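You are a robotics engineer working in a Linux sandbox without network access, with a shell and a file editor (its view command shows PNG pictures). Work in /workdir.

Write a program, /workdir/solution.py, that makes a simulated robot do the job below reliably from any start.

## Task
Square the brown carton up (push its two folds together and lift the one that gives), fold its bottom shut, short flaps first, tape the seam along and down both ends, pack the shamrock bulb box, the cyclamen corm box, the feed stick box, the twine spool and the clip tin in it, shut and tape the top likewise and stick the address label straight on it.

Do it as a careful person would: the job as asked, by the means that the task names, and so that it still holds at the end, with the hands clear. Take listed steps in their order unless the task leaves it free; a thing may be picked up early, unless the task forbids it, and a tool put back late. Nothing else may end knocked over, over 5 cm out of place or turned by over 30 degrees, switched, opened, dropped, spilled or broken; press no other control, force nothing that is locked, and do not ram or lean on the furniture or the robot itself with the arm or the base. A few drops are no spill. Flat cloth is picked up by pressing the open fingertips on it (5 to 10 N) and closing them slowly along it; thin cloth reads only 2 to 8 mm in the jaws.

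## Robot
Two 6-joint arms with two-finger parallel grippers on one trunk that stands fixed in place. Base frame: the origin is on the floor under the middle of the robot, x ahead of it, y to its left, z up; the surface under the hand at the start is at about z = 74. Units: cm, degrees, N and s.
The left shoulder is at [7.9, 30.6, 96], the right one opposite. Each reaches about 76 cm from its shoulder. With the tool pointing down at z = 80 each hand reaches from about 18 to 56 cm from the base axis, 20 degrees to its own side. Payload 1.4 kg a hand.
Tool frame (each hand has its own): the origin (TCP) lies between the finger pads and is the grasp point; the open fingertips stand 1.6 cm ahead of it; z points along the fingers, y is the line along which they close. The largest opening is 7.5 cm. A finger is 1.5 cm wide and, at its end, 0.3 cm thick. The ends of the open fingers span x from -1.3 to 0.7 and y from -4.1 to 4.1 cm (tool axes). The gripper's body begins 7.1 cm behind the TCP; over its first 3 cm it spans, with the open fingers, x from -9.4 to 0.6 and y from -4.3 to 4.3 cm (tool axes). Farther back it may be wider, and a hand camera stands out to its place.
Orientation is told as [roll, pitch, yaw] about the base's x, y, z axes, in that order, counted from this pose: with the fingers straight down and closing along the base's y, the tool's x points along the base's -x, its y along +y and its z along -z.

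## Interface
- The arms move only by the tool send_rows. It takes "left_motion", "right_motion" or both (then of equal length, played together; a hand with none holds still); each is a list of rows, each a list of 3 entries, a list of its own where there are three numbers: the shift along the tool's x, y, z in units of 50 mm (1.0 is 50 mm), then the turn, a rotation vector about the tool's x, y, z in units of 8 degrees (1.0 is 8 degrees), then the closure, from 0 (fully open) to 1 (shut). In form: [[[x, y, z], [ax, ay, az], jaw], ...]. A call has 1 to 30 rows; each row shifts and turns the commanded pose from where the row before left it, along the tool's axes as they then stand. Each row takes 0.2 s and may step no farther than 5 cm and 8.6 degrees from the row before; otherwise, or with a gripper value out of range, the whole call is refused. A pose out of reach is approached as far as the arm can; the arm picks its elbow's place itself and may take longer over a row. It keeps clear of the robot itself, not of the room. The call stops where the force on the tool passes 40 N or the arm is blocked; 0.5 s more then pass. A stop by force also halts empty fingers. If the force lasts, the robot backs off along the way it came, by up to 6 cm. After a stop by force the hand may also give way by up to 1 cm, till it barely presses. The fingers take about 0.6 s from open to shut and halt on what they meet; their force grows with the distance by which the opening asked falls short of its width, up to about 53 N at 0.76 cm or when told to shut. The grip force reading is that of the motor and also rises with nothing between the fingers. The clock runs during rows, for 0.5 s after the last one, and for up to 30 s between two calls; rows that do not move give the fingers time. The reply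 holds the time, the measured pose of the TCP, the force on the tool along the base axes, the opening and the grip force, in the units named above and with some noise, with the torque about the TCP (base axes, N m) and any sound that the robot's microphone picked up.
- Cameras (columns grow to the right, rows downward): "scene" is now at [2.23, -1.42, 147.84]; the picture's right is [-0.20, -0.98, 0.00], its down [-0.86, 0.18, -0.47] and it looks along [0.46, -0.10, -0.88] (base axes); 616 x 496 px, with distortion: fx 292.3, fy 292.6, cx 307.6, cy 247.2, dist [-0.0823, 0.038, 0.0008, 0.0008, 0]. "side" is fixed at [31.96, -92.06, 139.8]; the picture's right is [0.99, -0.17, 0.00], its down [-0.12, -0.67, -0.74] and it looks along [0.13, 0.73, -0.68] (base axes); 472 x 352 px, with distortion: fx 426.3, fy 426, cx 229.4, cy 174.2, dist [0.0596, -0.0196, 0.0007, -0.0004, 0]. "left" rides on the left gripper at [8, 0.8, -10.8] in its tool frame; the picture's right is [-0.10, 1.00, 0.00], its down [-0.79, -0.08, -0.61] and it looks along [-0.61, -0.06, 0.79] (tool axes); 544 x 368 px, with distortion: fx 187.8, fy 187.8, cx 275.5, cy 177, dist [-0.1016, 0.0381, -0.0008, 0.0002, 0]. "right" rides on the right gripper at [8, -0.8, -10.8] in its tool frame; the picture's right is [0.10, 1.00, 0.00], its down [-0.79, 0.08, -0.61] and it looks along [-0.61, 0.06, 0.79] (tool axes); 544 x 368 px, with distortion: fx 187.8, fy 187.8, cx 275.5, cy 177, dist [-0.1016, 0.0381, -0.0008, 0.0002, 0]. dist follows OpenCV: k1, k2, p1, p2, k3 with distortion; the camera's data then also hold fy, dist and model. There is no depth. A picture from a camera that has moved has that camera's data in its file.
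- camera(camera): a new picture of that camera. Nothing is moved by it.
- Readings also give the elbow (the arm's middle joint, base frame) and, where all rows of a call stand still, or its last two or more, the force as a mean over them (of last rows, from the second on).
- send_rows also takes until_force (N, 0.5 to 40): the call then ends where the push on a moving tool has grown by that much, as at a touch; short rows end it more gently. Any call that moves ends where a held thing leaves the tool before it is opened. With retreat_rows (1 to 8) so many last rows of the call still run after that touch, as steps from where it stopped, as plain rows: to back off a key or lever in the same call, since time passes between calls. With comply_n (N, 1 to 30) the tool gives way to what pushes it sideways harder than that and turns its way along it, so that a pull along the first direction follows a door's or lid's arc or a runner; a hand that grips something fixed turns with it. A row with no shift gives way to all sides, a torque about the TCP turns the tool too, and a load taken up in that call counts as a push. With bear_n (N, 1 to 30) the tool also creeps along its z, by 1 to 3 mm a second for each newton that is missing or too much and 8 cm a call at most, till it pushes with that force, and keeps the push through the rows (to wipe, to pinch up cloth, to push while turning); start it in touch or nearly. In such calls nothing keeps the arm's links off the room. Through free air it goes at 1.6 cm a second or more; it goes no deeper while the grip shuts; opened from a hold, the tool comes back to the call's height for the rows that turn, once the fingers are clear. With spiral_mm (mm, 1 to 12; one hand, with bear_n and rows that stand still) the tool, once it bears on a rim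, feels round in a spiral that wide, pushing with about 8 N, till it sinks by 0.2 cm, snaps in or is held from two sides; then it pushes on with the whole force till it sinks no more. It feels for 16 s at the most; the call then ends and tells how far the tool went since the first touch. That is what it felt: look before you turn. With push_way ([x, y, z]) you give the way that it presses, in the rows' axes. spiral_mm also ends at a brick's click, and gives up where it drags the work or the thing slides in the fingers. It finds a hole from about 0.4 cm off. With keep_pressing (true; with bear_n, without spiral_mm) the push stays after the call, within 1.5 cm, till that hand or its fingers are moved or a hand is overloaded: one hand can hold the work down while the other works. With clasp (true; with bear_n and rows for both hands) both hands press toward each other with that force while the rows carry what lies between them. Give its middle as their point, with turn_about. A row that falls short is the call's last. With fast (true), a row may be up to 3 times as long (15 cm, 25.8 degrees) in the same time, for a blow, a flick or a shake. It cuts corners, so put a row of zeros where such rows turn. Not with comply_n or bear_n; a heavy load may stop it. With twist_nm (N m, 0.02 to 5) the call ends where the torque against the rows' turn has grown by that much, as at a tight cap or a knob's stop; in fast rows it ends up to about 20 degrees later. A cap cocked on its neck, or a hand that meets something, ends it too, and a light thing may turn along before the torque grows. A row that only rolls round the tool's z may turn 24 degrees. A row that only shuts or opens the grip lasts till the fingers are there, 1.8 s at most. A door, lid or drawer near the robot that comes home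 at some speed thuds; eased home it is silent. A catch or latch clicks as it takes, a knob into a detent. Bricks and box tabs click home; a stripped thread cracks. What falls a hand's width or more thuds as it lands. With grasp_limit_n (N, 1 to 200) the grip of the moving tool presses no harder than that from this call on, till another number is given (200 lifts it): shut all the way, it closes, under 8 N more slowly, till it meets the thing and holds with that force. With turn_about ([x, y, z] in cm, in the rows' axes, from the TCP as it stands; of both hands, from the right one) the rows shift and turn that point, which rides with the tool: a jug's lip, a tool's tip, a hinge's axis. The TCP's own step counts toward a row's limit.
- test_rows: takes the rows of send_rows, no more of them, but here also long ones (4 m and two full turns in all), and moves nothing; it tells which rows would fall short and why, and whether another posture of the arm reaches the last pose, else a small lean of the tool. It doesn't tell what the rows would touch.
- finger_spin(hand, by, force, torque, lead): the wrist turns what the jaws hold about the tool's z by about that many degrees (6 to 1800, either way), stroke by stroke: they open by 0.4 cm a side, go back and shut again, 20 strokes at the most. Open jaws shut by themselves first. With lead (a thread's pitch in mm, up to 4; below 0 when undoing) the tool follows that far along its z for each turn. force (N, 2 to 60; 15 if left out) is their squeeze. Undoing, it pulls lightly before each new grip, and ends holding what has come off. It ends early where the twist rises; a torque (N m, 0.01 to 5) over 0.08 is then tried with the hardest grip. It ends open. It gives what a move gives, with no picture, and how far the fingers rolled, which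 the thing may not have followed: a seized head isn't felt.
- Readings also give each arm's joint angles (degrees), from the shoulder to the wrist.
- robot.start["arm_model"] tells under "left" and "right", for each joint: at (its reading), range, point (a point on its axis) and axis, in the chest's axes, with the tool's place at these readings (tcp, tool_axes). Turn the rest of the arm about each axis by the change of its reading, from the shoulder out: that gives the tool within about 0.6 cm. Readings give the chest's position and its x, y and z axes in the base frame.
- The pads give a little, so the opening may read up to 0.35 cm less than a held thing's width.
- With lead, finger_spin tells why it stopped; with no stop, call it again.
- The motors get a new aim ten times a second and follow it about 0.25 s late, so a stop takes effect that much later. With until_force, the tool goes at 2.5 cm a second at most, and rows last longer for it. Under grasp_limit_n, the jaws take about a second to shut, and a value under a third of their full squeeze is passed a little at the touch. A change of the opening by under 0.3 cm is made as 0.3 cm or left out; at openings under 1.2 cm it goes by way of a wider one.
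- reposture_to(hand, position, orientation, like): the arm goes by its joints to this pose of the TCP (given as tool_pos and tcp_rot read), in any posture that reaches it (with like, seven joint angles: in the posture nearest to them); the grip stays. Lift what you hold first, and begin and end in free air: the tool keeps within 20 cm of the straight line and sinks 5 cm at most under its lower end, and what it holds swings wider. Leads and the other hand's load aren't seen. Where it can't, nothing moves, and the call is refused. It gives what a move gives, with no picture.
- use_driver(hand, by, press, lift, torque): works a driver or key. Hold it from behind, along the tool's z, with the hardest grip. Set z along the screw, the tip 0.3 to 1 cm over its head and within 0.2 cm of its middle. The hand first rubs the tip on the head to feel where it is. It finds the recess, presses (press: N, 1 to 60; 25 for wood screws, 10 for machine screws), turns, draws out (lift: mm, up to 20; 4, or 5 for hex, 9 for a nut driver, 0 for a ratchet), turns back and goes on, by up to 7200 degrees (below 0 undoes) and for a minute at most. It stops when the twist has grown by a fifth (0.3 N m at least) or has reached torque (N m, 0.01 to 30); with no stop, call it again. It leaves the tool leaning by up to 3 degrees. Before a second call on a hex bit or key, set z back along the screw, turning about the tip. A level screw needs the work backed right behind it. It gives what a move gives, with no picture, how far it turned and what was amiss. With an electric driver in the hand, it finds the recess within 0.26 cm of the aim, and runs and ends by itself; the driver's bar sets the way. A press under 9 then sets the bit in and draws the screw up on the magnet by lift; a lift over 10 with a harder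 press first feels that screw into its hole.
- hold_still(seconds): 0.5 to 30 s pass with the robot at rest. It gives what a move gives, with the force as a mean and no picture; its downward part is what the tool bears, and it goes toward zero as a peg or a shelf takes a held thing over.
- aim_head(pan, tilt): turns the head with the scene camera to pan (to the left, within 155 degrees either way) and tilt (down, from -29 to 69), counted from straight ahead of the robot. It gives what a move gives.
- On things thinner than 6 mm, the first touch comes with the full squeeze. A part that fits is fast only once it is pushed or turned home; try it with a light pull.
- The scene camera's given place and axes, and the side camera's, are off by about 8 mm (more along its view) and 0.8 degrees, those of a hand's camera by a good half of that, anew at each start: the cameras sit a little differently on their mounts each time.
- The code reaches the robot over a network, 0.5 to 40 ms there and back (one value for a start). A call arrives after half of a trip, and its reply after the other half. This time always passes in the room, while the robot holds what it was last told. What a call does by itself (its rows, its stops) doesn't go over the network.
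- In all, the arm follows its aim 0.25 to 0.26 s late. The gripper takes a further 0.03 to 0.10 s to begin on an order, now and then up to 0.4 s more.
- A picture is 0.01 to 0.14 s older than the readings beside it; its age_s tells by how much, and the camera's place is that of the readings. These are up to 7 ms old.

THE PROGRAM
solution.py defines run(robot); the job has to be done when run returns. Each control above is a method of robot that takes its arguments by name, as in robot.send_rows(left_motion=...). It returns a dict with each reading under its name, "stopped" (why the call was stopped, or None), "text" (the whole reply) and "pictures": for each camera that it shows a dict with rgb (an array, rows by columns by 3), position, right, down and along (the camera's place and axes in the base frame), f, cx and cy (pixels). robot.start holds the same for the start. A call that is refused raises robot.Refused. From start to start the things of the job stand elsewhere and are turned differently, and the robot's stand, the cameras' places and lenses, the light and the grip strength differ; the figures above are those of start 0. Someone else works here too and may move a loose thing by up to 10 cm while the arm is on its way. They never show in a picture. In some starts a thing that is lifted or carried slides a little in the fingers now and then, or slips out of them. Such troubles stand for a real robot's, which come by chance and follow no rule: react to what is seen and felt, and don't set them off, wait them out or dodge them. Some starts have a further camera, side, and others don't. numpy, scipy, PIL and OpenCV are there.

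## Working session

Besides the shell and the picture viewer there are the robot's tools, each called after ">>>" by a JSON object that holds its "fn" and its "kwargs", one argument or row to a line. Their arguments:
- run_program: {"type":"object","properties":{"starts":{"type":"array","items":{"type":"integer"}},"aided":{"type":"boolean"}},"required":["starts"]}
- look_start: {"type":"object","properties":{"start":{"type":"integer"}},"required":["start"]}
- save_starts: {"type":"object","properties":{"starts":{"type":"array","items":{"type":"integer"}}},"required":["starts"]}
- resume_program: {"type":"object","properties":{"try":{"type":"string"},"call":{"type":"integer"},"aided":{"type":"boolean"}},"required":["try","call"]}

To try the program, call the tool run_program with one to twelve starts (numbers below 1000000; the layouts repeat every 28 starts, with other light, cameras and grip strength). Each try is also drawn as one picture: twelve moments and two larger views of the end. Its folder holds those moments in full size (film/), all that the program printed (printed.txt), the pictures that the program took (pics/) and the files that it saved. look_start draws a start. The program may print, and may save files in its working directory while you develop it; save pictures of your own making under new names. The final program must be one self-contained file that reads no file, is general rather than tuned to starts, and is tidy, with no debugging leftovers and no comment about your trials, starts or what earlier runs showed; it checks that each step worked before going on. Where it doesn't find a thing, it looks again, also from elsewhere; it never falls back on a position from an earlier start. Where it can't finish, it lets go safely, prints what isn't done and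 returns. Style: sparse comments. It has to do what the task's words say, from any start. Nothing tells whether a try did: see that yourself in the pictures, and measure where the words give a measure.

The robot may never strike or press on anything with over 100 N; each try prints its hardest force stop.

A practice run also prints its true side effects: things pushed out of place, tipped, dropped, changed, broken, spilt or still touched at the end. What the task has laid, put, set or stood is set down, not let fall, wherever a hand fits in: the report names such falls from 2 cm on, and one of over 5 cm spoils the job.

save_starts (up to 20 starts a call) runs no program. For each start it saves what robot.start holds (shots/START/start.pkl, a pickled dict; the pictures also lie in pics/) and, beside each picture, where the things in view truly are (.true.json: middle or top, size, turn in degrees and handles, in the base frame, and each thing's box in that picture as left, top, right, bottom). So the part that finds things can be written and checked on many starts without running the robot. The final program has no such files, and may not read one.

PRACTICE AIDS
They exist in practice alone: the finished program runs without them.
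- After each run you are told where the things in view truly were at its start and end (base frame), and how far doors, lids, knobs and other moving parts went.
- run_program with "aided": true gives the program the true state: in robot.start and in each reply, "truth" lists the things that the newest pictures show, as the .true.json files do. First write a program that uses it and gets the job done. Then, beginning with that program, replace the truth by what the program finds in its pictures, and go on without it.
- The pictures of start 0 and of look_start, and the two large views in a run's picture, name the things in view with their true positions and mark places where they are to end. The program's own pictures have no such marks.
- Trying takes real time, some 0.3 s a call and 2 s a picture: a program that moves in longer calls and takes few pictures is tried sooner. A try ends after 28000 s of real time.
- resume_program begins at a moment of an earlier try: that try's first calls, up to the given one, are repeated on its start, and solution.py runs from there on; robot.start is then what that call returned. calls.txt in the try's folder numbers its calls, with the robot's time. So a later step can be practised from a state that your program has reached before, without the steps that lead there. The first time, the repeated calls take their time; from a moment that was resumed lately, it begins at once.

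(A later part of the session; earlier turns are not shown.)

```bash
cd /workdir; cat src/f_see.py src/g_eyes.py
```

```text
def sample(image, pixels):
    pixels = np.asarray(pixels, np.float32)
    return cv2.remap(np.asarray(image, np.float32), pixels[..., 0], pixels[..., 1], cv2.INTER_LINEAR)


def prism(middle, radius, height, sides=16):
    ring = np.array([heading(a) for a in np.arange(sides) * 360 / sides]) * radius
    return np.vstack([middle + ring + Z * height / 2, middle + ring - Z * height / 2])


def hulls(cam, solids, z):
    """For each convex solid, its outline on the plane and the numbers of the corners that make it."""
    first = 0
    for solid in solids:
        flat = cam.cast(solid, z)[:, :2]
        order = cv2.convexHull(flat.astype(np.float32), returnPoints=False).ravel()
        yield flat[order], order + first
        first += len(solid)


def outline(cam, solids, step):
    """Points on the solids' common outline, as weights of their corners, with their pixels and outward normals."""
    corners = np.vstack(solids)
    shapes = list(hulls(cam, solids, TABLE))
    weights, outs = [], []
    for flat, order in shapes:
        for a, b, edge in zip(order, np.roll(order, -1), np.roll(flat, -1, 0) - flat):
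            shares = np.arange(0.5, np.linalg.norm(corners[a] - corners[b]) / step + 0.2)
            part = np.zeros((len(shares), len(corners)))
            part[:, b] = shares / max(len(shares), 1)
            part[:, a] = 1 - part[:, b]
            weights.append(part)
            outs.append(np.tile(unit([edge[1], -edge[0], 1e-9]), (len(shares), 1)))
    weights, outs = np.vstack(weights), np.vstack(outs)
    points = cam.cast(weights @ corners, TABLE)
    free = (points - cam.pos) @ cam.R[:, 2] > 3
    for flat, _ in shapes:
        edges, to = np.roll(flat, -1, 0) - flat, (points + outs * 0.3)[:, None, :2] - flat
        free &= (edges[:, 0] * to[..., 1] - edges[:, 1] * to[..., 0]).min(1) < 0
    pixels = cam.project(points)
    along = cam.project(points + np.cross(Z, outs) * 0.1) - pixels
    normals = along[:, ::-1] * (-1, 1) / (np.linalg.norm(along, axis=1, keepdims=True) + 1e-9)
    free &= ((pixels > 5) & (pixels < np.array(cam.rgb.shape[1::-1]) - 6)).all(1)
    return weights[free], pixels[free], normals[free]


def borders(cam, solids, inside, outside, reach, step):
    """Finds the step from one colour to the other within some pixels of the outline."""
    weights, pixels, normals = outline(cam, solids, step)
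    if not len(pixels):
        return weights, pixels, normals, 0
    span = np.arange(-reach - 5, reach + 5.1, 0.5)
    lines = pixels[:, None] + normals[:, None] * span[:, None]
    kernel = np.r_[np.ones(6), np.zeros(9)][None] / 6
    match = np.minimum(cv2.filter2D(sample(inside, lines), -1, kernel), cv2.filter2D(sample(outside, lines), -1, kernel[:, ::-1]))
    match *= np.abs(span) <= reach
    blend = cv2.filter2D(sample(outside, lines) - sample(inside, lines), -1, np.sign(np.arange(-4.0, 5))[None]) / 8
    rows, at = np.arange(len(pixels)), np.argmax((match > 0.7) * (2 + blend - 0.4 * np.abs(span) / reach), 1)
    found = match[rows, at] > 0.7
    colours = sample(cam.smooth, lines)[rows[:, None], np.clip(at[:, None] + np.arange(-6, 7), 0, len(span) - 1)]
    before, after = colours[:, :2].mean(1, keepdims=True), colours[:, -2:].mean(1, keepdims=True)
    shares = ((colours - after) * (before - after)).sum(2) / (((before - after) ** 2).sum(2) + 1e-6)
    offsets = span[at] + 0.5 * (np.clip(shares[:, 2:-2], 0, 1).sum(1) - 4.5)
    return weights[found], (pixels + normals * offsets[:, None])[found], normals[found], len(pixels)


def misses(cam, solids, border):
    weights, pixels, normals, _ = border
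    return ((cam.project(weights @ np.vstack(solids)) - pixels) * normals).sum(1)


def refine(cams, shape, guess, inside, spread, reaches=(5, 3, 2), step=0.5):
    """Fits the shape's values to its borders with the table. Gives them, their deviations and the share of the outline seen."""
    values, spread = np.array(guess, float), np.array(spread, float)
    masks = [(cam.mask(*inside) & ~own_hand(cam), cam.mask("table") & ~cam.mask(*inside)) for cam in cams]
    for reach in reaches:
        found = [borders(cam, shape(values), *pair, reach, step) for cam, pair in zip(cams, masks)]
        for scale in (0.5 * reach, 0.25 * reach):
            trials = [shape(values + change) for change in np.vstack([0 * spread, np.diag(spread) * 0.002])]
            r, *moved = (np.concatenate([misses(cam, solids, border) for cam, border in zip(cams, found)]) for solids in trials)
            J = (np.array(moved) - r).T / 0.002
            weights = 0.5 / (1 + (r / scale) ** 2) ** 2
            cover = np.linalg.inv((J.T * weights) @ J + np.eye(len(values)))
            values = values - spread * (cover @ ((J.T * weights) @ r + (values - guess) / spread))
    return values, spread * np.sqrt(np.diag(cover)), (np.abs(r) < 1.2).sum() / max(1, sum(border[3] for border in found))


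def plan_view(cam, image, middle, half, z, cell):
    """The image as a map of the level plane: rows along x, columns along y."""
    steps = np.arange(-round(half / cell), round(half / cell) + 1) * cell
    points = np.stack(np.broadcast_arrays(middle[0] + steps[:, None], middle[1] + steps, z), -1)
    return sample(image, cam.project(points)) * ((points - cam.pos) @ cam.R[:, 2] > 3)


def search(cam, shape, guess, score, reach, turns, cell=0.4, rim=1.6):
    """The place (x, y, yaw) near the guess where the shape best covers what scores high and is rimmed by what scores low."""
    best = (-np.inf,)
    z = np.vstack(shape(guess))[:, 2].mean()
    size = np.linalg.norm(cam.cast(np.vstack(shape(guess)), z)[:, :2] - guess[:2], axis=1).max() + rim + 1
    seen, count = plan_view(cam, score, guess, size + reach, z, cell), round(size / cell)
    for yaw in guess[2] + np.asarray(turns):
        body = np.zeros((2 * count + 1,) * 2, np.uint8)
        for flat, _ in hulls(cam, shape(vec(*guess[:2], yaw)), z):
            cv2.fillConvexPoly(body, np.int32(((flat - guess[:2]) / cell + count)[:, ::-1] * 16), 1, shift=4)
        around = cv2.dilate(body, cv2.getStructuringElement(cv2.MORPH_ELLIPSE, (2 * round(rim / cell) + 1,) * 2)) - body
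        fits = cv2.matchTemplate(seen, np.float32(body / body.sum() - around / around.sum()), cv2.TM_CCORR)
        at = np.unravel_index(fits.argmax(), fits.shape)
        best = max(best, (fits.max(), *(guess[:2] + (np.array(at) - len(fits) // 2) * cell), yaw))
    return np.array(best[1:]), best[0]


def flat_carton(place):
    """The four panels of the folded tube, flaps and all; the place is that of the wall on the table."""
    ex, ey = heading(place[2]), heading(place[2] + 90)
    panels = ((-11.7, 0, 12.3, 0, 13.7), (12.3, 0, 29.2, 0.6, 13.3), (-11.7, 0.35, 5.3, 0.95, 13.3), (5.3, 0.95, 29.2, 0.95, 13.7))
    return [np.array([vec(*place[:2], TABLE + z + up) + ex * s + ey * w for s, z in (p[:2], p[2:4]) for w in (-p[4], p[4]) for up in (0, CARD)])
            for p in panels]


def table_box(front, left, thick=2.35):
    return Box((front + 35, left - 60, TABLE - thick / 2), np.eye(3), (70, 120, thick))


def own_hand(cam):
    """The part of a hand camera's picture that the hand may fill."""
    mask = np.zeros(cam.rgb.shape[:2], np.uint8)
    if cam.name in HANDS:
        p, R = cam.reading
        fingers, body = hand_points(round(cam.opening, 1))
        seen = (cam.pos, cam.R)
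        cam.pos, cam.R = cam.given
        for part in (*np.split(fingers, 2), body[body[:, 0] < 1]):
            cv2.fillConvexPoly(mask, cv2.convexHull(np.int32(cam.project(part @ R.T + p))), 1)
        cam.pos, cam.R = seen
    return cv2.dilate(mask, np.ones((21, 21))) > 0


ARM_SPREAD = vec(0.8, 0.25, 0.25, 2.5, 2.5, 2.5, 1.0, 1.0, 0.5, 0.4, 0.4, 0.4, 0.4, 0.4, 0.4)
HEAD_SPREAD = vec(0.7, 0.7, 0.7, 0.8, 0.8, 1.2)


def calibrate(rig, cams, table, flat, reaches):
    """Fits the errors of the head and the arms to the outlines of the table and the flat carton in all pictures."""
    parts = {"scene": slice(5, 11), "left": slice(11, 26), "right": slice(26, 41)}
    spread = np.r_[np.full(5, 20.0), HEAD_SPREAD, ARM_SPREAD, ARM_SPREAD]
    mean = np.r_[table, flat, np.zeros(36)]
    values = np.r_[table, flat, rig.head_error, rig.arms["left"].errors, rig.arms["right"].errors]
    masks = []
    for cam in cams:
        green, card, free = cam.mask("table"), cam.mask("card"), ~own_hand(cam)
        masks.append([(green, ~green & ~card & free), (card, green)])

    def shapes(v):
        return [table_box(*v[:2]).corners()], flat_carton(v[2:5])

    def residuals(cam, found, v):
        rig.place(cam, v[parts[cam.name]])
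        return np.concatenate([misses(cam, solids, border) for solids, border in zip(shapes(v), found)])

    for reach in reaches:
        found = [[borders(rig.place(cam, values[parts[cam.name]]), solids, *pair, reach, step)
                  for solids, pair, step in zip(shapes(values), pairs, (2, 1))] for cam, pairs in zip(cams, masks)]
        for scale in reach * vec(0.8, 0.4, 0.2):
            normal, slope = np.diag(spread ** -2.0), (values - mean) / spread ** 2
            for cam, border in zip(cams, found):
                used = np.r_[0:5, parts[cam.name]]
                r = residuals(cam, border, values)
                J = np.column_stack([residuals(cam, border, values + step) - r for step in np.eye(41)[used] * 0.01]) / 0.01
                weights = 1 / (1 + (r / scale) ** 2) ** 2 / (1 + scale ** 2)
                # No picture counts for more than the arm's play allows.
                play = J[:, -6:] * 0.1
                W = np.diag(weights) - (play.T * weights).T @ np.linalg.solve(np.eye(6) + (play.T * weights) @ play, play.T * weights)
                normal[np.ix_(used, used)] += J.T @ W @ J
                slope[used] += J.T @ W @ r
            values = values - np.linalg.solve(normal, slope)
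    rig.head_error = values[parts["scene"]]
    for h in HANDS:
        rig.arms[h].errors = values[parts[h]]
        rig.sync(h)
    for cam in cams:
        rig.place(cam)
    return values[:2], values[2:5]


def find_table(cam):
    """The x of the table's front edge and the y of its left one."""
    score = np.float32(cam.mask("table"))
    return search(cam, lambda place: [table_box(*(place[:2] + (-35, 60))).corners()], vec(62, -22, 0), score, 25, [0], 0.5, 4)[0][:2] + (-35, 60)


def find_flat(cam):
    score = np.float32(cam.mask("card")) - cam.mask("table")
    place, fit = search(cam, flat_carton, vec(45, -20, -90), score, 24, np.arange(-45, 46, 3), 0.6, 2.4)
    return place if fit > 1.1 else None


ITEMS = {"shamrock bulb box": ("green", (7.5, 4.8, 4.0)), "cyclamen corm box": ("pink", (7.5, 4.8, 4.0)),
         "feed stick box": ("blue", (9.0, 4.2, 2.4)), "twine spool": ("tan", (4.8, 4.8, 3.8)), "clip tin": ("yellow", (5.4, 5.4, 3.0))}
LABEL = vec(11.4, 7.6, 0.02)


def covered(cam, solids, grow=0):
    """The pixels that the solids fill."""
    mask = np.zeros(cam.rgb.shape[:2], np.uint8)
    for flat, _ in hulls(cam, solids, TABLE):
        rim = edge_points(np.c_[flat, np.full(len(flat), TABLE)], True, 2)
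        cv2.fillPoly(mask, [np.int32(np.clip(cam.project(rim), -2000, 2000) * 16)], 1, shift=4)
    return cv2.dilate(mask, np.ones((2 * grow + 1,) * 2)) > 0


def arms_in_view(rig, cam):
    solids = []
    for hand in set(HANDS) - {cam.name}:
        p, R = rig.pose(hand)
        fingers, body = hand_points(round(rig.opening(hand), 1))
        solids += [part @ R.T + p for part in (*np.split(fingers, 2), body)]
        balls = [prism(middle, radius, 1.5 * radius, 8) for middle, radius in zip(*arm_balls(hand, rig.arms[hand].joints(p, R)))]
        solids += [np.vstack(pair) for pair in zip(balls, balls[1:])]
    return covered(cam, [solid for solid in solids if solid[:, 2].max() < cam.pos[2] - 3], 1)


def locate(cam, shape, guess, reach, turns, colours, others=(), ignore=None, least=0.6, cell=0.4):
    """Looks for a thing of these colours on the table. Gives its place, or None."""
    free = ~own_hand(cam) if ignore is None else ~own_hand(cam) & ~ignore
    score = np.float32((cam.mask(*colours) - 0.3 * cam.mask("table")) * free)
    place, _ = search(cam, shape, np.array(guess, float), score, reach, turns, cell * 1.5)
    score = np.float32((cam.mask(*colours) + 0.7 * cam.mask(*others, *colours) - 0.3 * cam.mask("table")) * free)
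    place, _ = search(cam, shape, vec(*place[:2], guess[2]), score, 3.5, turns, cell)
    scale = np.clip(cam.K[0, 0] / np.linalg.norm(cam.pos - vec(*place[:2], TABLE)), 3, 8)
    place, _, seen = refine([cam], shape, place, colours + others, (1.5, 1.5, 10), (scale, 3, 2))
    body = covered(cam, shape(place))
    filled = (cam.mask(*colours) & body & free).sum() / max(1, (body & free).sum())
    return place if seen > 0.2 and filled > least else None


def item_shape(size):
    if size[0] == size[1]:
        return lambda place: [prism(vec(*place[:2], TABLE + size[2] / 2), size[0] / 2, size[2])]
    return lambda place: [Box(vec(*place[:2], TABLE + size[2] / 2), turn(Z, place[2]), size).corners()]


def find_item(cam, name, near, reach, ignore=None):
    colour, size = ITEMS[name]
    turns = [0] if size[0] == size[1] else np.arange(-90, 90, 7.5)
    others = ("white", "print") if colour == "green" else ("white",)
    place = locate(cam, item_shape(size), vec(*near[:2], 0), reach, turns, (colour,), others, ignore, 0.12 if colour == "green" else 0.3)
    return None if place is None else Item(name, vec(*place[:2], TABLE + size[2] / 2), place[2], size)


def gun_shape(place):
    middle, axes = lying_gun(place)
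    return [Box(middle + axes @ vec(-8.8, -1.65, 0), axes, (13.1, 2.3, 3.3)).corners(), prism(middle + axes @ vec(3.9, 1, 0), 5.25, 4.8, 24)]


def lying_gun(place):
    return vec(*place[:2], TABLE + 2.9), turn(Z, place[2])


def find_gun(cam, near, reach, ignore=None):
    return locate(cam, gun_shape, near, reach, np.arange(-180, 180, 5), ("red", "tape"), ("warm",), ignore, 0.4)


def feeder_boxes(place, under=0.0):
    """The place is that of the label, which points away from the robot."""
    top, axes = vec(*place[:2], TABLE + 7.5), turn(Z, place[2])
    return {"feeder": Box(top + axes @ vec(2.85, 0, -3.75), axes, (10.7, 11.8, 7.5)), "feeder label": Box(top - Z * under / 2, axes, LABEL + Z * under)}


def feeder_shape(place):
    return [box.corners() for box in feeder_boxes(place).values()]


def find_feeder(cam, near, reach, ignore=None):
    return locate(cam, feeder_shape, near, reach, np.arange(-45, 46, 5), ("grey", "white"), (), ignore)


def poster_box(place):
    axes = turn(Z, place[2]) @ turn(Y, 27)
    return Box(vec(*place[:2], TABLE) + axes @ vec(0.2, 0, 14.85), axes, (0.4, 42, 29.7))


def find_poster(cam, table):
    def shape(place):
        return [poster_box(place).corners()]

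    score = np.float32(cam.mask("grey", "white")) - cam.mask("table")
    score *= covered(cam, [table_box(*table).corners()])
    place, _ = search(cam, shape, vec(table[0] + 47, table[1] - 60, 0), score, 15, np.arange(-24, 25, 3), 0.6)
    return refine([cam], shape, place, ("grey", "white"), (2, 2, 4))[0]


def track(cam, guess, reach, turns, shear):
    """The carton on the table near the guess, the share of its outline that is seen, and the share that the picture denies."""
    def carton(v):
        return guess.but(middle=vec(*v[:2], 0), axes=turn(Z, v[2]) @ guess.axes, shear=max(guess.shear + v[3], 1.0)).on_table()

    def shape(v):
        return [box.corners() for box in carton(v).panels()]

    card, table = cam.mask("card", "tape"), cam.mask("table")
    angles = np.linspace(-turns, turns, 2 * round(turns / 3) + 1)
    place, _ = search(cam, lambda p: shape(np.r_[p, 0]), vec(*guess.middle[:2], 0), np.float32(card) - table, reach, angles)
    values, _, seen = refine([cam], shape, np.r_[place, 0], ("card", "tape"), (2, 2, 6, shear + 1e-3), (10, 6, 3, 2), 0.7)
    _, pixels, normals = outline(cam, shape(values), 0.7)
    inner, outer = (pixels[:, None] + normals[:, None] * side * np.arange(3, 9)[:, None] for side in (-1, 1))
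    wrong = (sample(table, inner).min(1) > 0.5) | (sample(card, outer).min(1) > 0.5)
    return carton(values), seen, wrong.mean()


ASIDE = {"left": (vec(20, 54, 102), rpy(0, -15, 55)), "right": (vec(17, -58, 101), rpy(0, -15, -65))}
REST = {"left": (vec(26, 46, 102), rpy(0, -20, 25)), "right": (vec(24, -52, 103), rpy(0, -20, -40))}
SWEEP = {"left": [(-10, 40, 60, 65, 35, -80), (20, 20, 130, -45, -70, -75), (30, 35, 90, 75, -50, -65),
                  (30, 20, 90, 75, -45, 80), (-5, 30, 90, 65, 40, 65), (-15, 30, 110, -35, 65, 65)],
         "right": [(-25, 20, 95, 75, 40, -85), (30, 0, 125, 55, -65, -105), (30, 35, 90, 75, -50, -65),
                   (25, 0, 130, 65, -65, 40), (15, -25, 120, 45, 40, 65), (-25, 5, 125, 65, 45, 100)]}


def gun_boxes(place):
    middle, axes = lying_gun(place)
    parts = {"roll": ((3.9, 1), 0, (10.5, 6.2, 5.8)), "roll across": ((3.9, 1), 90, (10.5, 6.2, 5.8)),
             "nose": ((10.5, -3.4), -20, (10, 5, 5.8)), "handle": ((-8.4, -1.65), 0, (14, 3, 3.4))}
    return {"gun " + key: Box(middle + axes @ vec(*at, 0), turn(Z, place[2] + yaw), size) for key, (at, yaw, size) in parts.items()}


class Eyes:
    """What is known of the things, and the looks that keep it true."""

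    def __init__(self, robot):
        self.rig = Rig(robot)
        self.room = Room(self.rig)
        self.carton = self.gun = self.grip = self.feeder = self.table = self.sought = None
        self.items, self.packed = {}, {}

    def go(self, hand, p, R, jaw=None, wanted=2.5, **more):
        self.room.travel(hand, p, R, jaw, wanted, extra=self.carton.panels() if self.carton else (), **more)

    def rest(self, *hands, poses=REST):
        for hand in hands:
            if np.linalg.norm(self.rig.goal[hand][0] - poses[hand][0]) > 2:
                self.go(hand, *poses[hand], wanted=3)

    def survey(self):
        """Finds all things, and the arms' errors from many views of the table and the flat carton."""
        rig, room = self.rig, self.room
        room.boxes = {"low": Box((70, 0, 70), np.eye(3), (106, 200, 28)), "far": Box((80, -20, 90), np.eye(3), (46, 120, 26))}
        rig.head(-15, 52)
        for _ in range(3):
            self.rest(*HANDS, poses=ASIDE)
            cams = [rig.look("scene")]
            flat = find_flat(cams[0])
            if flat is None:
                rig.head(-15 + room.rng.uniform(-15, 15), 56)
                continue
            self.table, flat = calibrate(rig, cams, find_table(cams[0]), flat, (8, 4, 3))
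            middle = vec(*flat[:2], 0) + heading(flat[2]) * 8.5
            for hand in HANDS:
                for q in SWEEP[hand]:
                    self.go(hand, *chain(hand, q + np.eye(6)[0] * bearing(middle - shoulder(hand)))[2:], wanted=3)
                    rig.wait(0.5)
                    cams.append(rig.look(hand))
                self.rest(hand, poses=ASIDE)
            cams.append(rig.look("scene"))
            after, _, seen = refine(cams[-1:], flat_carton, flat, ("card",), (2, 2, 5))
            if seen > 0.5 and (np.abs(after - flat) < (0.4, 0.4, 1)).all():
                break
        else:
            raise Failed("the flat carton was not found lying still")
        self.table, flat = calibrate(rig, cams, self.table, flat, (30, 20, 10, 5, 3))
        self.carton = lying_carton(flat, heading(flat[2]), 2)
        poster = poster_box(find_poster(cams[-1], self.table))
        room.boxes = {"table": table_box(*self.table, 8), "poster": Box(poster.middle + poster.axes[:, 0], poster.axes, poster.half * 2 + (3, 2, 2))}
        front, left = self.table
        self.seek("label", self.see_feeder, vec(front + 30, left - 30, 0), 25, cams[-1])
        self.seek("tape gun", self.see_gun, vec(front + 25, left - 95, 0), 25, cams[-1])
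        for name in ITEMS:
            self.seek(name, partial(self.see_item, name), vec(front + 30, left - 25, 0), 36, cams[-1])

    def seek(self, name, see, near, reach, cam=None):
        """Looks from the head, then with the arms out of the view, then through a hand's camera."""
        rig = self.rig
        if see(cam or rig.look("scene"), near, reach):
            return
        self.rest(*HANDS, poses=ASIDE)
        if see(rig.look("scene"), near, max(reach, 25)):
            return
        hand = HANDS[int(near[1] < -15)]
        for swing in (0, 25, -25):
            way = bearing(near - shoulder(hand)) + swing
            self.go(hand, shoulder(hand) + heading(way) * 34 + Z * 9, rpy(0, -35, way))
            if see(rig.look(hand), near, max(reach, 25)):
                return
        raise Failed(f"the {name} was not found")

    def look_again(self, hand, name, see, near):
        """From where the hand hovers; a thing that was just found from elsewhere is not sought a second time."""
        just, self.sought = self.sought == name, None
        if not see(self.rig.look(hand), near, 12) and not just:
            self.seek(name, see, near, 12)
            self.sought = name

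    def hidden(self, cam, *but):
        """The pixels that show something other than the open table: known large things and the arms."""
        solids = [b.corners() for key, b in self.room.boxes.items() if not key.startswith(("table", "item", "feeder label", *but))]
        mask = covered(cam, solids + [b.corners() for b in self.carton.panels()], 2)
        mask |= ~covered(cam, [Box(vec(*self.table, TABLE) + (35, -60, 2.5), np.eye(3), (74, 124, 5)).corners()])
        return mask | arms_in_view(self.rig, cam)

    def see_feeder(self, cam, near, reach):
        place = find_feeder(cam, near, reach, self.hidden(cam, "feeder"))
        if place is not None:
            self.feeder = place
            self.room.boxes.update(feeder_boxes(place, 7.5))
        return place is not None

    def see_gun(self, cam, near, reach):
        place = find_gun(cam, near, reach, self.hidden(cam, "gun"))
        if place is not None:
            self.gun = place
            self.room.boxes.update(gun_boxes(place))
        return place is not None

    def see_item(self, name, cam, near, reach):
        item = find_item(cam, name, near, reach, self.hidden(cam))
        if item:
            self.note(item)
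        return item is not None

    def note(self, item):
        self.items[item.name] = item
        self.room.boxes["item " + item.name] = item.box()

    def see_carton(self, *guesses, shear=0.0, reach=4.0, free=()):
        """Measures the carton where it is expected; failing that, farther round and with the free hands out of the view."""
        guesses = guesses or [self.carton]
        self.carton = guesses[0]
        for attempt, (far, turns) in enumerate(((reach, 14), (13, 35), (20, 60))):
            if attempt == 2:
                self.rest(*free)
            cam = self.rig.look("scene")
            carton, seen, wrong = max((track(cam, guess, far, turns, shear) for guess in guesses), key=lambda fit: fit[1] - 3 * fit[2])
            if seen > 0.3 and wrong < 0.12:
                self.carton = carton
                return carton
        raise Failed("the carton does not stand as it should")

    def see_tube(self, near, angles, free=("right",)):
        return self.see_carton(*(lying_carton(near.wall(0)[0], near.axes[:, 0], a) for a in angles), shear=12, reach=6, free=free)
```

```bash
cd /workdir; cat src/h_square.py src/i_fold.py
```

```text
def pressed(poses, jaw, forces, point=TIP):
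    forces = np.broadcast_to(forces, (len(poses), 3))
    return [(p, R, jaw, (force, point)) for (p, R), force in zip(poses, forces)]


def spun(z, x, angles=(0, -50, 50, -100, 100)):
    return [aim(z, turn(z, a) @ x) for a in angles]


def moved(a, b):
    return np.linalg.norm(a.middle - b.middle) + 0.2 * np.linalg.norm(rotvec(a.axes.T @ b.axes))


# The tube's angle, its shift to the right, the push along the right wall and across it, and the right hand's lean.
CRACKING = [(2, 0, 21, 0), (9, 0, 21, 2), (15, 0, 17, 3.5), (26, 0, 12, 3.5), (36, 0, 10, 3), (47, 0, 9, 3), (58, 0, 8, 3), (69, 0, 7, 3)]
RAISING = [(0, 0, 7, 2, 10), (26, 0, 10, 3.5, 10), (36, 0, 9, 3, 10), (47, 0, 8, 3, 7), (60, 0, 7, 3, 0), (75, 0, 8, 3, -10), (90, 0, 8, 3, -23),
           (90, 0.2, 7, 3, -23), (90, 9, 7, 3, -23), (105, 9, 10, 2.5, -35), (120, 9, 7, 2.5, -42), (138, 9, 4, 2.5, -46)]
SQUARE, AJAR = 8, 7


class Tube:
    """The carton's states on the way through some steps, a centimetre left of where it lies."""

    def __init__(self, flat, steps):
        self.ex, self.ey = ex, ey = flat.axes[:, 0], flat.axes[:, 2]
        angles = [max(step[0], flat.shear) for step in steps]
        feet = [vec(*flat.wall(0)[0][:2], TABLE) + ex * (step[1] * (flat.shear < 50) - 1) for step in steps]
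        self.states = [lying_carton(foot, ex, angle) for foot, angle in zip(feet, angles)]
        self.scenes = [state.panels() for state in self.states]
        self.left = [foot - ey * 3 - ex * 12.6 + Z * (2.5 if step[1] else 0.1) for foot, step in zip(feet, steps)]
        self.right = [foot - ey * 3 + ex * 12 + self.way(angle) * 17 + Z * CARD for foot, angle in zip(feet, angles)]
        self.pushes = [self.way(angle + 90) * step[3] - self.way(angle) * step[2] for angle, step in zip(angles, steps)]
        self.braces = [ex * (3 + step[1] / 3) if step[1] else ex * (-push @ ex - 1) - Z * 4 for push, step in zip(self.pushes, steps)]

    def way(self, angle):
        return self.ex * cos(angle) + Z * sin(angle)

    def leaning(self, side, swing, lean, flip=1):
        d = turn(Z, side * swing) @ self.ex * side
        return aim(d * sin(lean) - Z * cos(lean), -cross(Z, d) * side * flip)


class Squarer(Eyes):
    def must(self, paths, **options):
        if not self.rig.follow(paths, **options):
            raise Failed(f"a move was cut short: {self.rig.last['stopped'] or 'out of reach'}")

    def bracing(self, flat, **more):
        """The left fingertip's path at the left fold, and how hard the hand is put to it."""
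        room, tube = self.room, Tube(flat, RAISING[:SQUARE + 1])
        choices = [tube.leaning(1, 0, 35, -1)] + [tube.leaning(1, swing, 35 + swing / 8) for swing in (0, 25, 50, 65)]
        poses = room.stroke("left", tube.left[:2], choices, tube.scenes, stiff=(20, 20, 20), wanted=1.5, other=(), **more)
        cost = room.cost
        poses += room.stroke("left", tube.left[2:], [poses[-1][1]], tube.scenes[2:], after=poses[-1][1], other=(), **more)
        return pressed(poses, 1, tube.braces), max(cost, room.cost / 1.5)

    def cracking(self, flat, **more):
        """The right fingertip's corner in the right fold."""
        tube, corner = Tube(flat, CRACKING), vec(0.7, 0.3, 1.6)
        choices = [tube.leaning(-1, *pair) for pair in ((60, 47), (40, 44), (20, 42))]
        tips, scenes = [tube.right[0] + tube.ex * 3] + tube.right, tube.scenes[:1] + tube.scenes
        poses = self.room.stroke("right", tips, choices, scenes, point=corner, stiff=(10, 10, 10), wanted=1.5, other=(), **more)
        return pressed(poses[1:], 1, tube.pushes, corner), self.room.cost

    def raising(self, flat, **more):
        """The right fingers' flank on the right fold, leaning over it more and more."""
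        tube = Tube(flat, RAISING)
        axes = [aim(-tube.way(90 - step[4]) + tube.ey * 0.15, -tube.ey) for step in RAISING]
        flank = vec(0, -0.8 * np.sign(axes[0][:, 1] @ tube.ex), 0.4)
        tips = [tip + Z * 0.3 for tip in tube.right]
        poses = self.room.stroke("right", tips, [axes], tube.scenes, point=flank, stiff=(6, 0.7, 6), other=(), **more)
        return pressed(poses, 1, tube.pushes, flank), 5 * self.room.cost

    def squaring_cost(self, flat, bound=np.inf):
        cost = 0
        for plan in (self.bracing, self.cracking, self.raising):
            if cost < bound:
                cost = max(cost, plan(flat, skip=("item",))[1])
        return cost

    def opening_place(self):
        """The flat carton as it lies or, if the hands lack room there, slid to the nearest place where they have it."""
        flat = self.carton
        best = (0 if flat.shear > AJAR else self.squaring_cost(flat), flat)
        if best[0] < 4:
            return flat
        foot, way = flat.wall(0)[0], bearing(flat.axes[:, 0])
        fixed = [box for key, box in self.room.boxes.items() if not key.startswith(("table", "item"))]
        shifts = product((0, -4, -8, -12), (0, -4, 4), (0, -90 - way, -80 - way))
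        for dx, dy, yaw in sorted(shifts, key=lambda d: np.hypot(*d[:2]) + 0.3 * abs(d[2]))[1:]:
            half, there = (lying_carton(foot + vec(dx, dy, 0) * s, heading(way + yaw * s), 2) for s in (0.5, 1))
            points = np.vstack([edge_points(box.corners()[[0, 2, 6, 4]], True, 2) for box in half.panels() + there.panels()])
            if foot[0] + dx > self.table[0] + 7 and points[:, 0].min() > 19 and min(box.distance(points).min() for box in fixed) > 1.2:
                best = min(best, (self.squaring_cost(there, best[0]), there), key=lambda option: option[0])
                if best[0] < 2:
                    break
        return best[1]

    def slide(self, there):
        """Drags the flat carton under the right hand's open fingertips."""
        flat = self.carton
        tips = [c.wall(0)[0] + c.axes[:, 0] * 10.5 + Z * 1.1 for c in (flat, there)]
        choices = [[aim(c.axes[:, 2] * sin(lean) - Z * cos(lean), -c.axes[:, 2]) for c in (flat, there)] for lean in (15, 30)]
        start, end = self.room.stroke("right", tips, choices, opening=7.5, stiff=(20, 0.5, 20), skip=("table",), other=())
        self.rest("left")
        self.go("right", start[0] + Z * 5, start[1], 0)
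        if moved(flat, self.see_carton(free=HANDS)) < 2:
            pull = -Z * 11 + unit(end[0] - start[0]) * 4
            self.must({"right": [start, (*start, 0, (-Z * 11, TIP)), (*start, 0, (pull, TIP)), end, (), (*end, 0, NO_PUSH)]}, step=0.8, spin=2.5)
            self.must({"right": [(end[0] + Z * 6,)]})
            self.see_carton(there, reach=8, free=HANDS)

    def square(self, hover):
        """Pushes the folds together and lifts the right one, then folds the tube well past square, so that it stays open."""
        flat = self.carton
        ex, ajar = flat.axes[:, 0], flat.shear > AJAR
        left, right = self.bracing(flat)[0], (self.raising if ajar else self.cracking)(flat)[0]
        self.go("left", left[0][0] + Z * 6, left[0][1], 1)
        self.go("right", right[0][0] + ex * 3 + Z * 6, right[0][1], 1)
        if moved(flat, self.see_carton(free=HANDS)) > 0.8:
            return False
        self.must({"left": [(left[0][0] + Z,)]}, step=1.5)
        self.must({"left": [(*left[0][:3], (-Z * 3, TIP))]}, step=0.3)
        if not ajar:
            self.crack(flat, left[0], right, hover)
            there = Tube(flat, CRACKING).states[2]
            seen = self.see_tube(there, (18, 2))
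            if seen.shear <= AJAR or np.linalg.norm((seen.wall(0)[0] - there.wall(0)[0]) @ there.axes * (1, 1, 0.5)) > 1.8:
                self.must({"left": [(None, None, 1, NO_PUSH), (left[0][0] + Z * 6,)]}, step=0.8)
                return False
            flat = lying_carton(flat.wall(0)[0], ex, seen.shear)
            right = self.raising(flat)[0]
            self.go("right", right[0][0] + ex * 3 + Z * 3, right[0][1], 1, 1.5)
        self.raise_tube(flat, left, right)
        return self.see_tube(self.carton, (88, 58, 28), HANDS).shear > 72

    def crack(self, flat, left, right, hover):
        """A flat tube opens only if the right fingertip meets its fold between the two layers, so that height is felt from the table."""
        rig, tube = self.rig, Tube(flat, CRACKING)
        p, R, _, (_, corner) = right[0]
        ex = tube.ex
        left = pressed([left[:2]] * len(right), 1, tube.braces)
        self.must({"right": [(p + ex * 3 + Z * 0.5,)]}, step=1.5)
        self.must({"right": [(p + ex * 3 - Z * 0.5, R, 1, (-Z * 3, corner))]}, step=0.3)
        level = rig.pose("right")[0][2] + hover
        p = vec(*p[:2], level)
        for gap in (3, 2.6, 2.2, 1.8):
            self.must({"right": [(p + ex * gap, R, 1, NO_PUSH)]}, step=0.3)
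            p[2] += 0.7 * (level - rig.pose("right")[0][2])
        self.must({"right": [(p, R, 1, (-ex * 4, corner))]}, step=0.3)
        light = (None, None, None, (ex * 3 - Z * 4, TIP))
        if (p - rig.pose("right")[0]) @ ex < 1.3:
            self.must({"left": [light, left[0]], "right": [(p, R, 1, (-ex * 7, corner)), (p, R, 1, right[0][3])]}, step=0.6)
            self.must({"left": left[1:], "right": right[1:]}, step=0.6)
            self.must({"left": [light], "right": [pose[:3] + (NO_PUSH,) for pose in right[:2:-1]]}, step=1)
            p, R = right[3][:2]
        self.must({"right": [(p + ex * 4, R, 1, NO_PUSH)]}, step=0.8)

    def raise_tube(self, flat, left, right):
        tube = Tube(flat, RAISING)
        p, R, _, (_, flank) = right[0]
        ex = tube.ex
        self.must({"right": [(p + ex * 2.5, R)]}, step=1.2)
        self.must({"right": [(p, R, 1, (-ex * 3, flank))]}, step=0.4)
        self.must({"left": left, "right": right[:len(left)]}, step=0.6)
        p, R = left[-1][:2]
        self.must({"left": [(p - ex * 2 + Z, R, 1, NO_PUSH), (p - ex * 3 + Z * 4,)]})
        self.carton = tube.states[SQUARE]
        self.rest("left")
        self.must({"right": right[SQUARE + 1:]}, step=0.6)
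        self.rig.wait(2)
        p, R = right[SQUARE][:2]
        self.must({"right": right[-2:SQUARE - 1:-1] + [(p, R, 1, NO_PUSH)]}, step=0.8)
        self.must({"right": [(p + tube.way(30) * 5,), (p + tube.way(30) * 9 + Z * 3,)]}, step=0.6)

    def clasp_plan(self, carton, place, way, roll, spot, lift=2.0):
        """Two left fingertips and the shut right ones on the end walls, at the same spot of each; first and last, short of them."""
        room, carton = self.room, carton.but(shear=90.0).on_table()
        yaw = wrap(way - bearing(carton.axes[:, 0]))
        states = [carton] * 2
        for s in np.linspace(0, 1, 7):
            axes = turn(Z, yaw * s) @ carton.axes @ turn(X, roll * s)
            states.append(carton.but(middle=carton.middle + (vec(*place, 0) - carton.middle) * s, axes=axes).on_table(lift))
        states += [states[-1].on_table(-0.2), states[-1].on_table()]
        scenes = [c.panels() for c in states]
        outs = np.r_[3.5, np.zeros(len(states) - 2), 3.5] + (LONG + CARD) / 2
        tips = {h: [c.middle + c.axes @ vec(side * out, *spot) for c, out in zip(states, outs)] for h, side in zip(HANDS, (-1, 1))}
        sides = [(k, sign) for k in (2, 1) for sign in (1, -1) if max(sign * c.axes[2, k] for c in states) < 0.3 and (k == 2 or abs(spot[1]) < 1.6)]
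        choices = [[aim(c.axes[:, 0], c.axes[:, k] * sign) @ turn(Y, 15) for c in states] for k, sign in sides]
        left = room.stroke("left", tips["left"], choices, scenes, opening=5.6, stiff=(30, 0.4, 30), play=22 if roll else 35, other=())
        cost = room.cost
        choices = list(zip(*(spun(-c.frame()[0], -Z) for c in states)))
        right = room.stroke("right", tips["right"], choices, scenes, stiff=(0.4, 0.4, 0.3), play=33 if roll else 90, other=())
        return states, {"left": left, "right": right}, cost + room.cost

    def carry(self, *plan):
        """Takes the carton between both hands, rolls it about its seam and sets it down at a place, with the seam a given way."""
        for _ in range(3):
            states, poses, _ = self.clasp_plan(self.carton, *plan)
            squeeze = np.array([c.axes[:, 0] for c in states[1:-1]]) * 8
            paths = {"left": pressed(poses["left"][1:-1], 0.25, squeeze), "right": pressed(poses["right"][1:-1], 1, -squeeze)}
            for h in HANDS:
                self.go(h, *poses[h][0], paths[h][0][2])
            if moved(self.carton, self.see_carton(free=HANDS)) < 1:
                break
        self.must({h: [paths[h][0][:3]] for h in HANDS}, step=0.7)
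        self.must({h: [(None, None, None, (paths[h][0][3][0] * k / 5, TIP)) for k in range(1, 6)] for h in HANDS})
        self.must({h: paths[h][1:-1] for h in HANDS}, step=1.0, spin=4)
        self.must({h: paths[h][-1:] for h in HANDS}, step=0.5)
        self.must({h: [(None, None, None, (paths[h][-1][3][0] * k / 4, TIP)) for k in (3, 2, 1, 0)] for h in HANDS})
        self.must({h: poses[h][-1:] for h in HANDS}, step=0.8)
        self.see_carton(states[-1], free=HANDS)


HEEL = vec(-5, 0, -1.85)
SOFT_GRIP, FULL_GRIP, PIN = 12, 200, 17


class Folder(Squarer):
    def flap_stroke(self, hand, i, angles, choices, offset=0.0, radius=6.7, **more):
        carton = self.carton
        flaps = [carton.flap(carton.upper, i, a) for a in angles]
        tips = [hinge + way * r + out * 0.4 + offset for (hinge, _, way, out), r in zip(flaps, np.broadcast_to(radius, len(flaps)))]
        poses = self.room.stroke(hand, tips, choices, [carton.folded({i: a}).panels() for a in angles], **more)
        return pressed(poses, 1, [-3 * flap[3] for flap in flaps])

    def approach(self, hand, pose, offset, wanted=2.5):
        self.go(hand, pose[0] + offset, pose[1], pose[2], wanted)

    def fold_short(self, peak):
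        carton, angles = self.carton, np.linspace(0, peak, 10)
        paths = {}
        for hand, i in zip(HANDS, (3, 1)):
            out = carton.wall(i)[2]
            ways = [out * cos(a) - carton.frame()[1] * sin(a) for a in (0, 25, 45)]
            choices = [[aim(-way * sin(lean) - Z * cos(lean), way) for lean in np.interp(angles, (0, 135), (55, 12))] for way in ways]
            paths[hand] = self.flap_stroke(hand, i, angles, choices, other=())
            self.approach(hand, paths[hand][0], out * 3)
        self.must(paths, step=0.8)
        self.must({h: [p[:3] + (NO_PUSH,) for p in path[:1:-1]] for h, path in paths.items()}, step=1.2)
        self.see_carton(carton.folded({1: peak * 0.55, 3: peak * 0.55}), free=HANDS)

    def pinch_poses(self, carton, i, angles, **more):
        """The left hand on the left edge of a long flap, rolling with it."""
        ex = carton.frame()[0]
        flaps = [carton.flap(carton.upper, i, a) for a in angles]
        tips = [hinge + way * 7 - ex * 10.8 for hinge, _, way, _ in flaps]
        choices = [[aim(ex * cos(dip) - way * sin(dip), -way) for _, _, way, _ in flaps] for dip in (10, 25, 0)]
        scenes = [carton.panels(without=[(carton.upper, i)])] * len(angles)
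        poses = self.room.stroke("left", tips, choices, scenes, point=np.zeros(3), opening=0.4, stiff=(40, 4, 40), **more)
        return pressed(poses, 1, -Z * 2)

    def take_flap(self, pose):
        p, R = pose[:2]
        self.approach("left", (p, R, 0.3), -R[:, 2] * 6, 2)
        if moved(self.carton, self.see_carton()) > 1:
            raise Failed("the carton has moved")
        self.must({"left": [(p,)]}, step=1)
        self.must({"left": [(p, R, 1)]}, grasp_limit_n=FULL_GRIP)
        if not 0.12 < self.rig.opening("left") < 0.6:
            raise Failed("the long flap was not gripped")

    def leave_flap(self, pose, jaw):
        p, R = pose[:2]
        self.must({"left": [(p, R, jaw, NO_PUSH)]})
        self.must({"left": [(p - R[:, 2] * 6,)]}, step=1)

    def fold_near(self):
        """The right hand's fingers bar the short flaps until the near long one lies over them."""
        carton = self.carton
        ex, ey, top = carton.frame()
        near = carton.sides()[0]
        flat = carton.folded({1: 90, 3: 90})
        R = aim(-ex * sin(37) - Z * cos(37), Z)
        bar = (top + ey * 2.2 - Z * 0.8 - R @ HEEL, R, 1, (-Z * 4, HEEL))
        above = self.room.ease("right", top + ey * 2.5 + Z * 10 + ex * 4, R, HEEL, other=(), extra=flat.panels())[:2] + (1, NO_PUSH)
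        path = self.pinch_poses(flat, near, (0, 14, 28, 42, 55, 66, 76), other=())
        self.take_flap(path[0])
        self.approach("right", above, 0, 2)
        self.must({"right": [(bar[0] + Z * 4, R), bar]}, step=0.8)
        self.must({"left": path[:4]}, step=0.7, spin=4)
        self.must({"right": [(bar[0] + Z, R, 1, NO_PUSH), (bar[0] + Z * 4,), above, (above[0] + ex * 8 - ey * 4,)]}, step=1.2)
        self.must({"left": path[4:] + [pose[:3] + (NO_PUSH,) for pose in path[:2:-1]]}, step=0.8, spin=4)
        self.leave_flap(path[3], 0.6)
        self.see_carton(flat.folded({near: 33}), free=HANDS)

    def hold_shut(self):
        """The left hand bends the far flap down and the right one pins it; then the open left hand takes the near one along and holds both."""
        rig, carton = self.rig, self.carton
        ex = carton.frame()[0]
        near, far = carton.sides()
        path = self.pinch_poses(carton, far, np.linspace(carton.flaps[carton.upper, far], 77, 6), other=())
        right = self.flap_stroke("right", far, (77, 92), spun(-ex * 0.7 - Z, -cross(Z, ex)), ex * 2, 6.2, stiff=(0.6, 0.6, 0.4), other=())
        self.take_flap(path[0])
        self.must({"left": path}, step=0.7, spin=4)
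        self.carton = carton.folded({far: 77})
        self.approach("right", right[0], Z * 4, 2)
        self.must({"right": [right[0][:3], (None, None, 1, (-Z * 5, TIP))]}, step=0.6)
        self.leave_flap(path[-1], 0.83)
        self.must({"right": [right[1][:3], (None, None, 1, (-Z * PIN, TIP))]}, step=0.6)
        if moved(carton, self.see_carton(carton.folded({far: 90}))) > 3:
            raise Failed("the carton slid away under the far flap")
        carton = self.carton
        ex, ey, _ = carton.frame()
        choices = [aim(ex * sin(a) - Z * cos(a), -Z) for a in (40, 25)] + [aim(ex * sin(45) - Z * cos(45), Z)]
        left = self.flap_stroke("left", near, (10, 30, 50, 65, 80, 92), choices, ey * 4.1 - ex * 8.7, np.linspace(6.8, 4.8, 6), opening=7.5, stiff=(20, 0.5, 20))
        left = [(p, R, 0, push) for p, R, _, push in left]
        self.approach("left", left[0], Z * 3.5, 1.5)
        self.must({"left": [left[0][:3]] + left[1:] + [(None, None, 0, (-Z * 12, TIP)), ()]}, step=0.6)
        p = right[-1][0]
        self.must({"right": [(p, None, 1, NO_PUSH), (p + Z * 7 + ex * 4,)]}, step=1.2)
        # Only steep fingers meet the card with their pads and get a hold on it.
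        p, R = left[-1][:2]
        steep = aim(ex * sin(28) - Z * cos(28), R[:, 0])
        self.must({"left": [(p + (R - steep) @ TIP, steep, 0, (-Z * PIN, TIP))]}, step=0.6, spin=3)
        self.see_carton(carton.folded({0: 90, 1: 90, 2: 90, 3: 90}), free=("right",))
        if moved(carton, self.carton) > 2 or abs(rig.pose("left")[0][2] - rig.goal["left"][0][2]) > 1.2:
            raise Failed("the flaps are not held shut")
```

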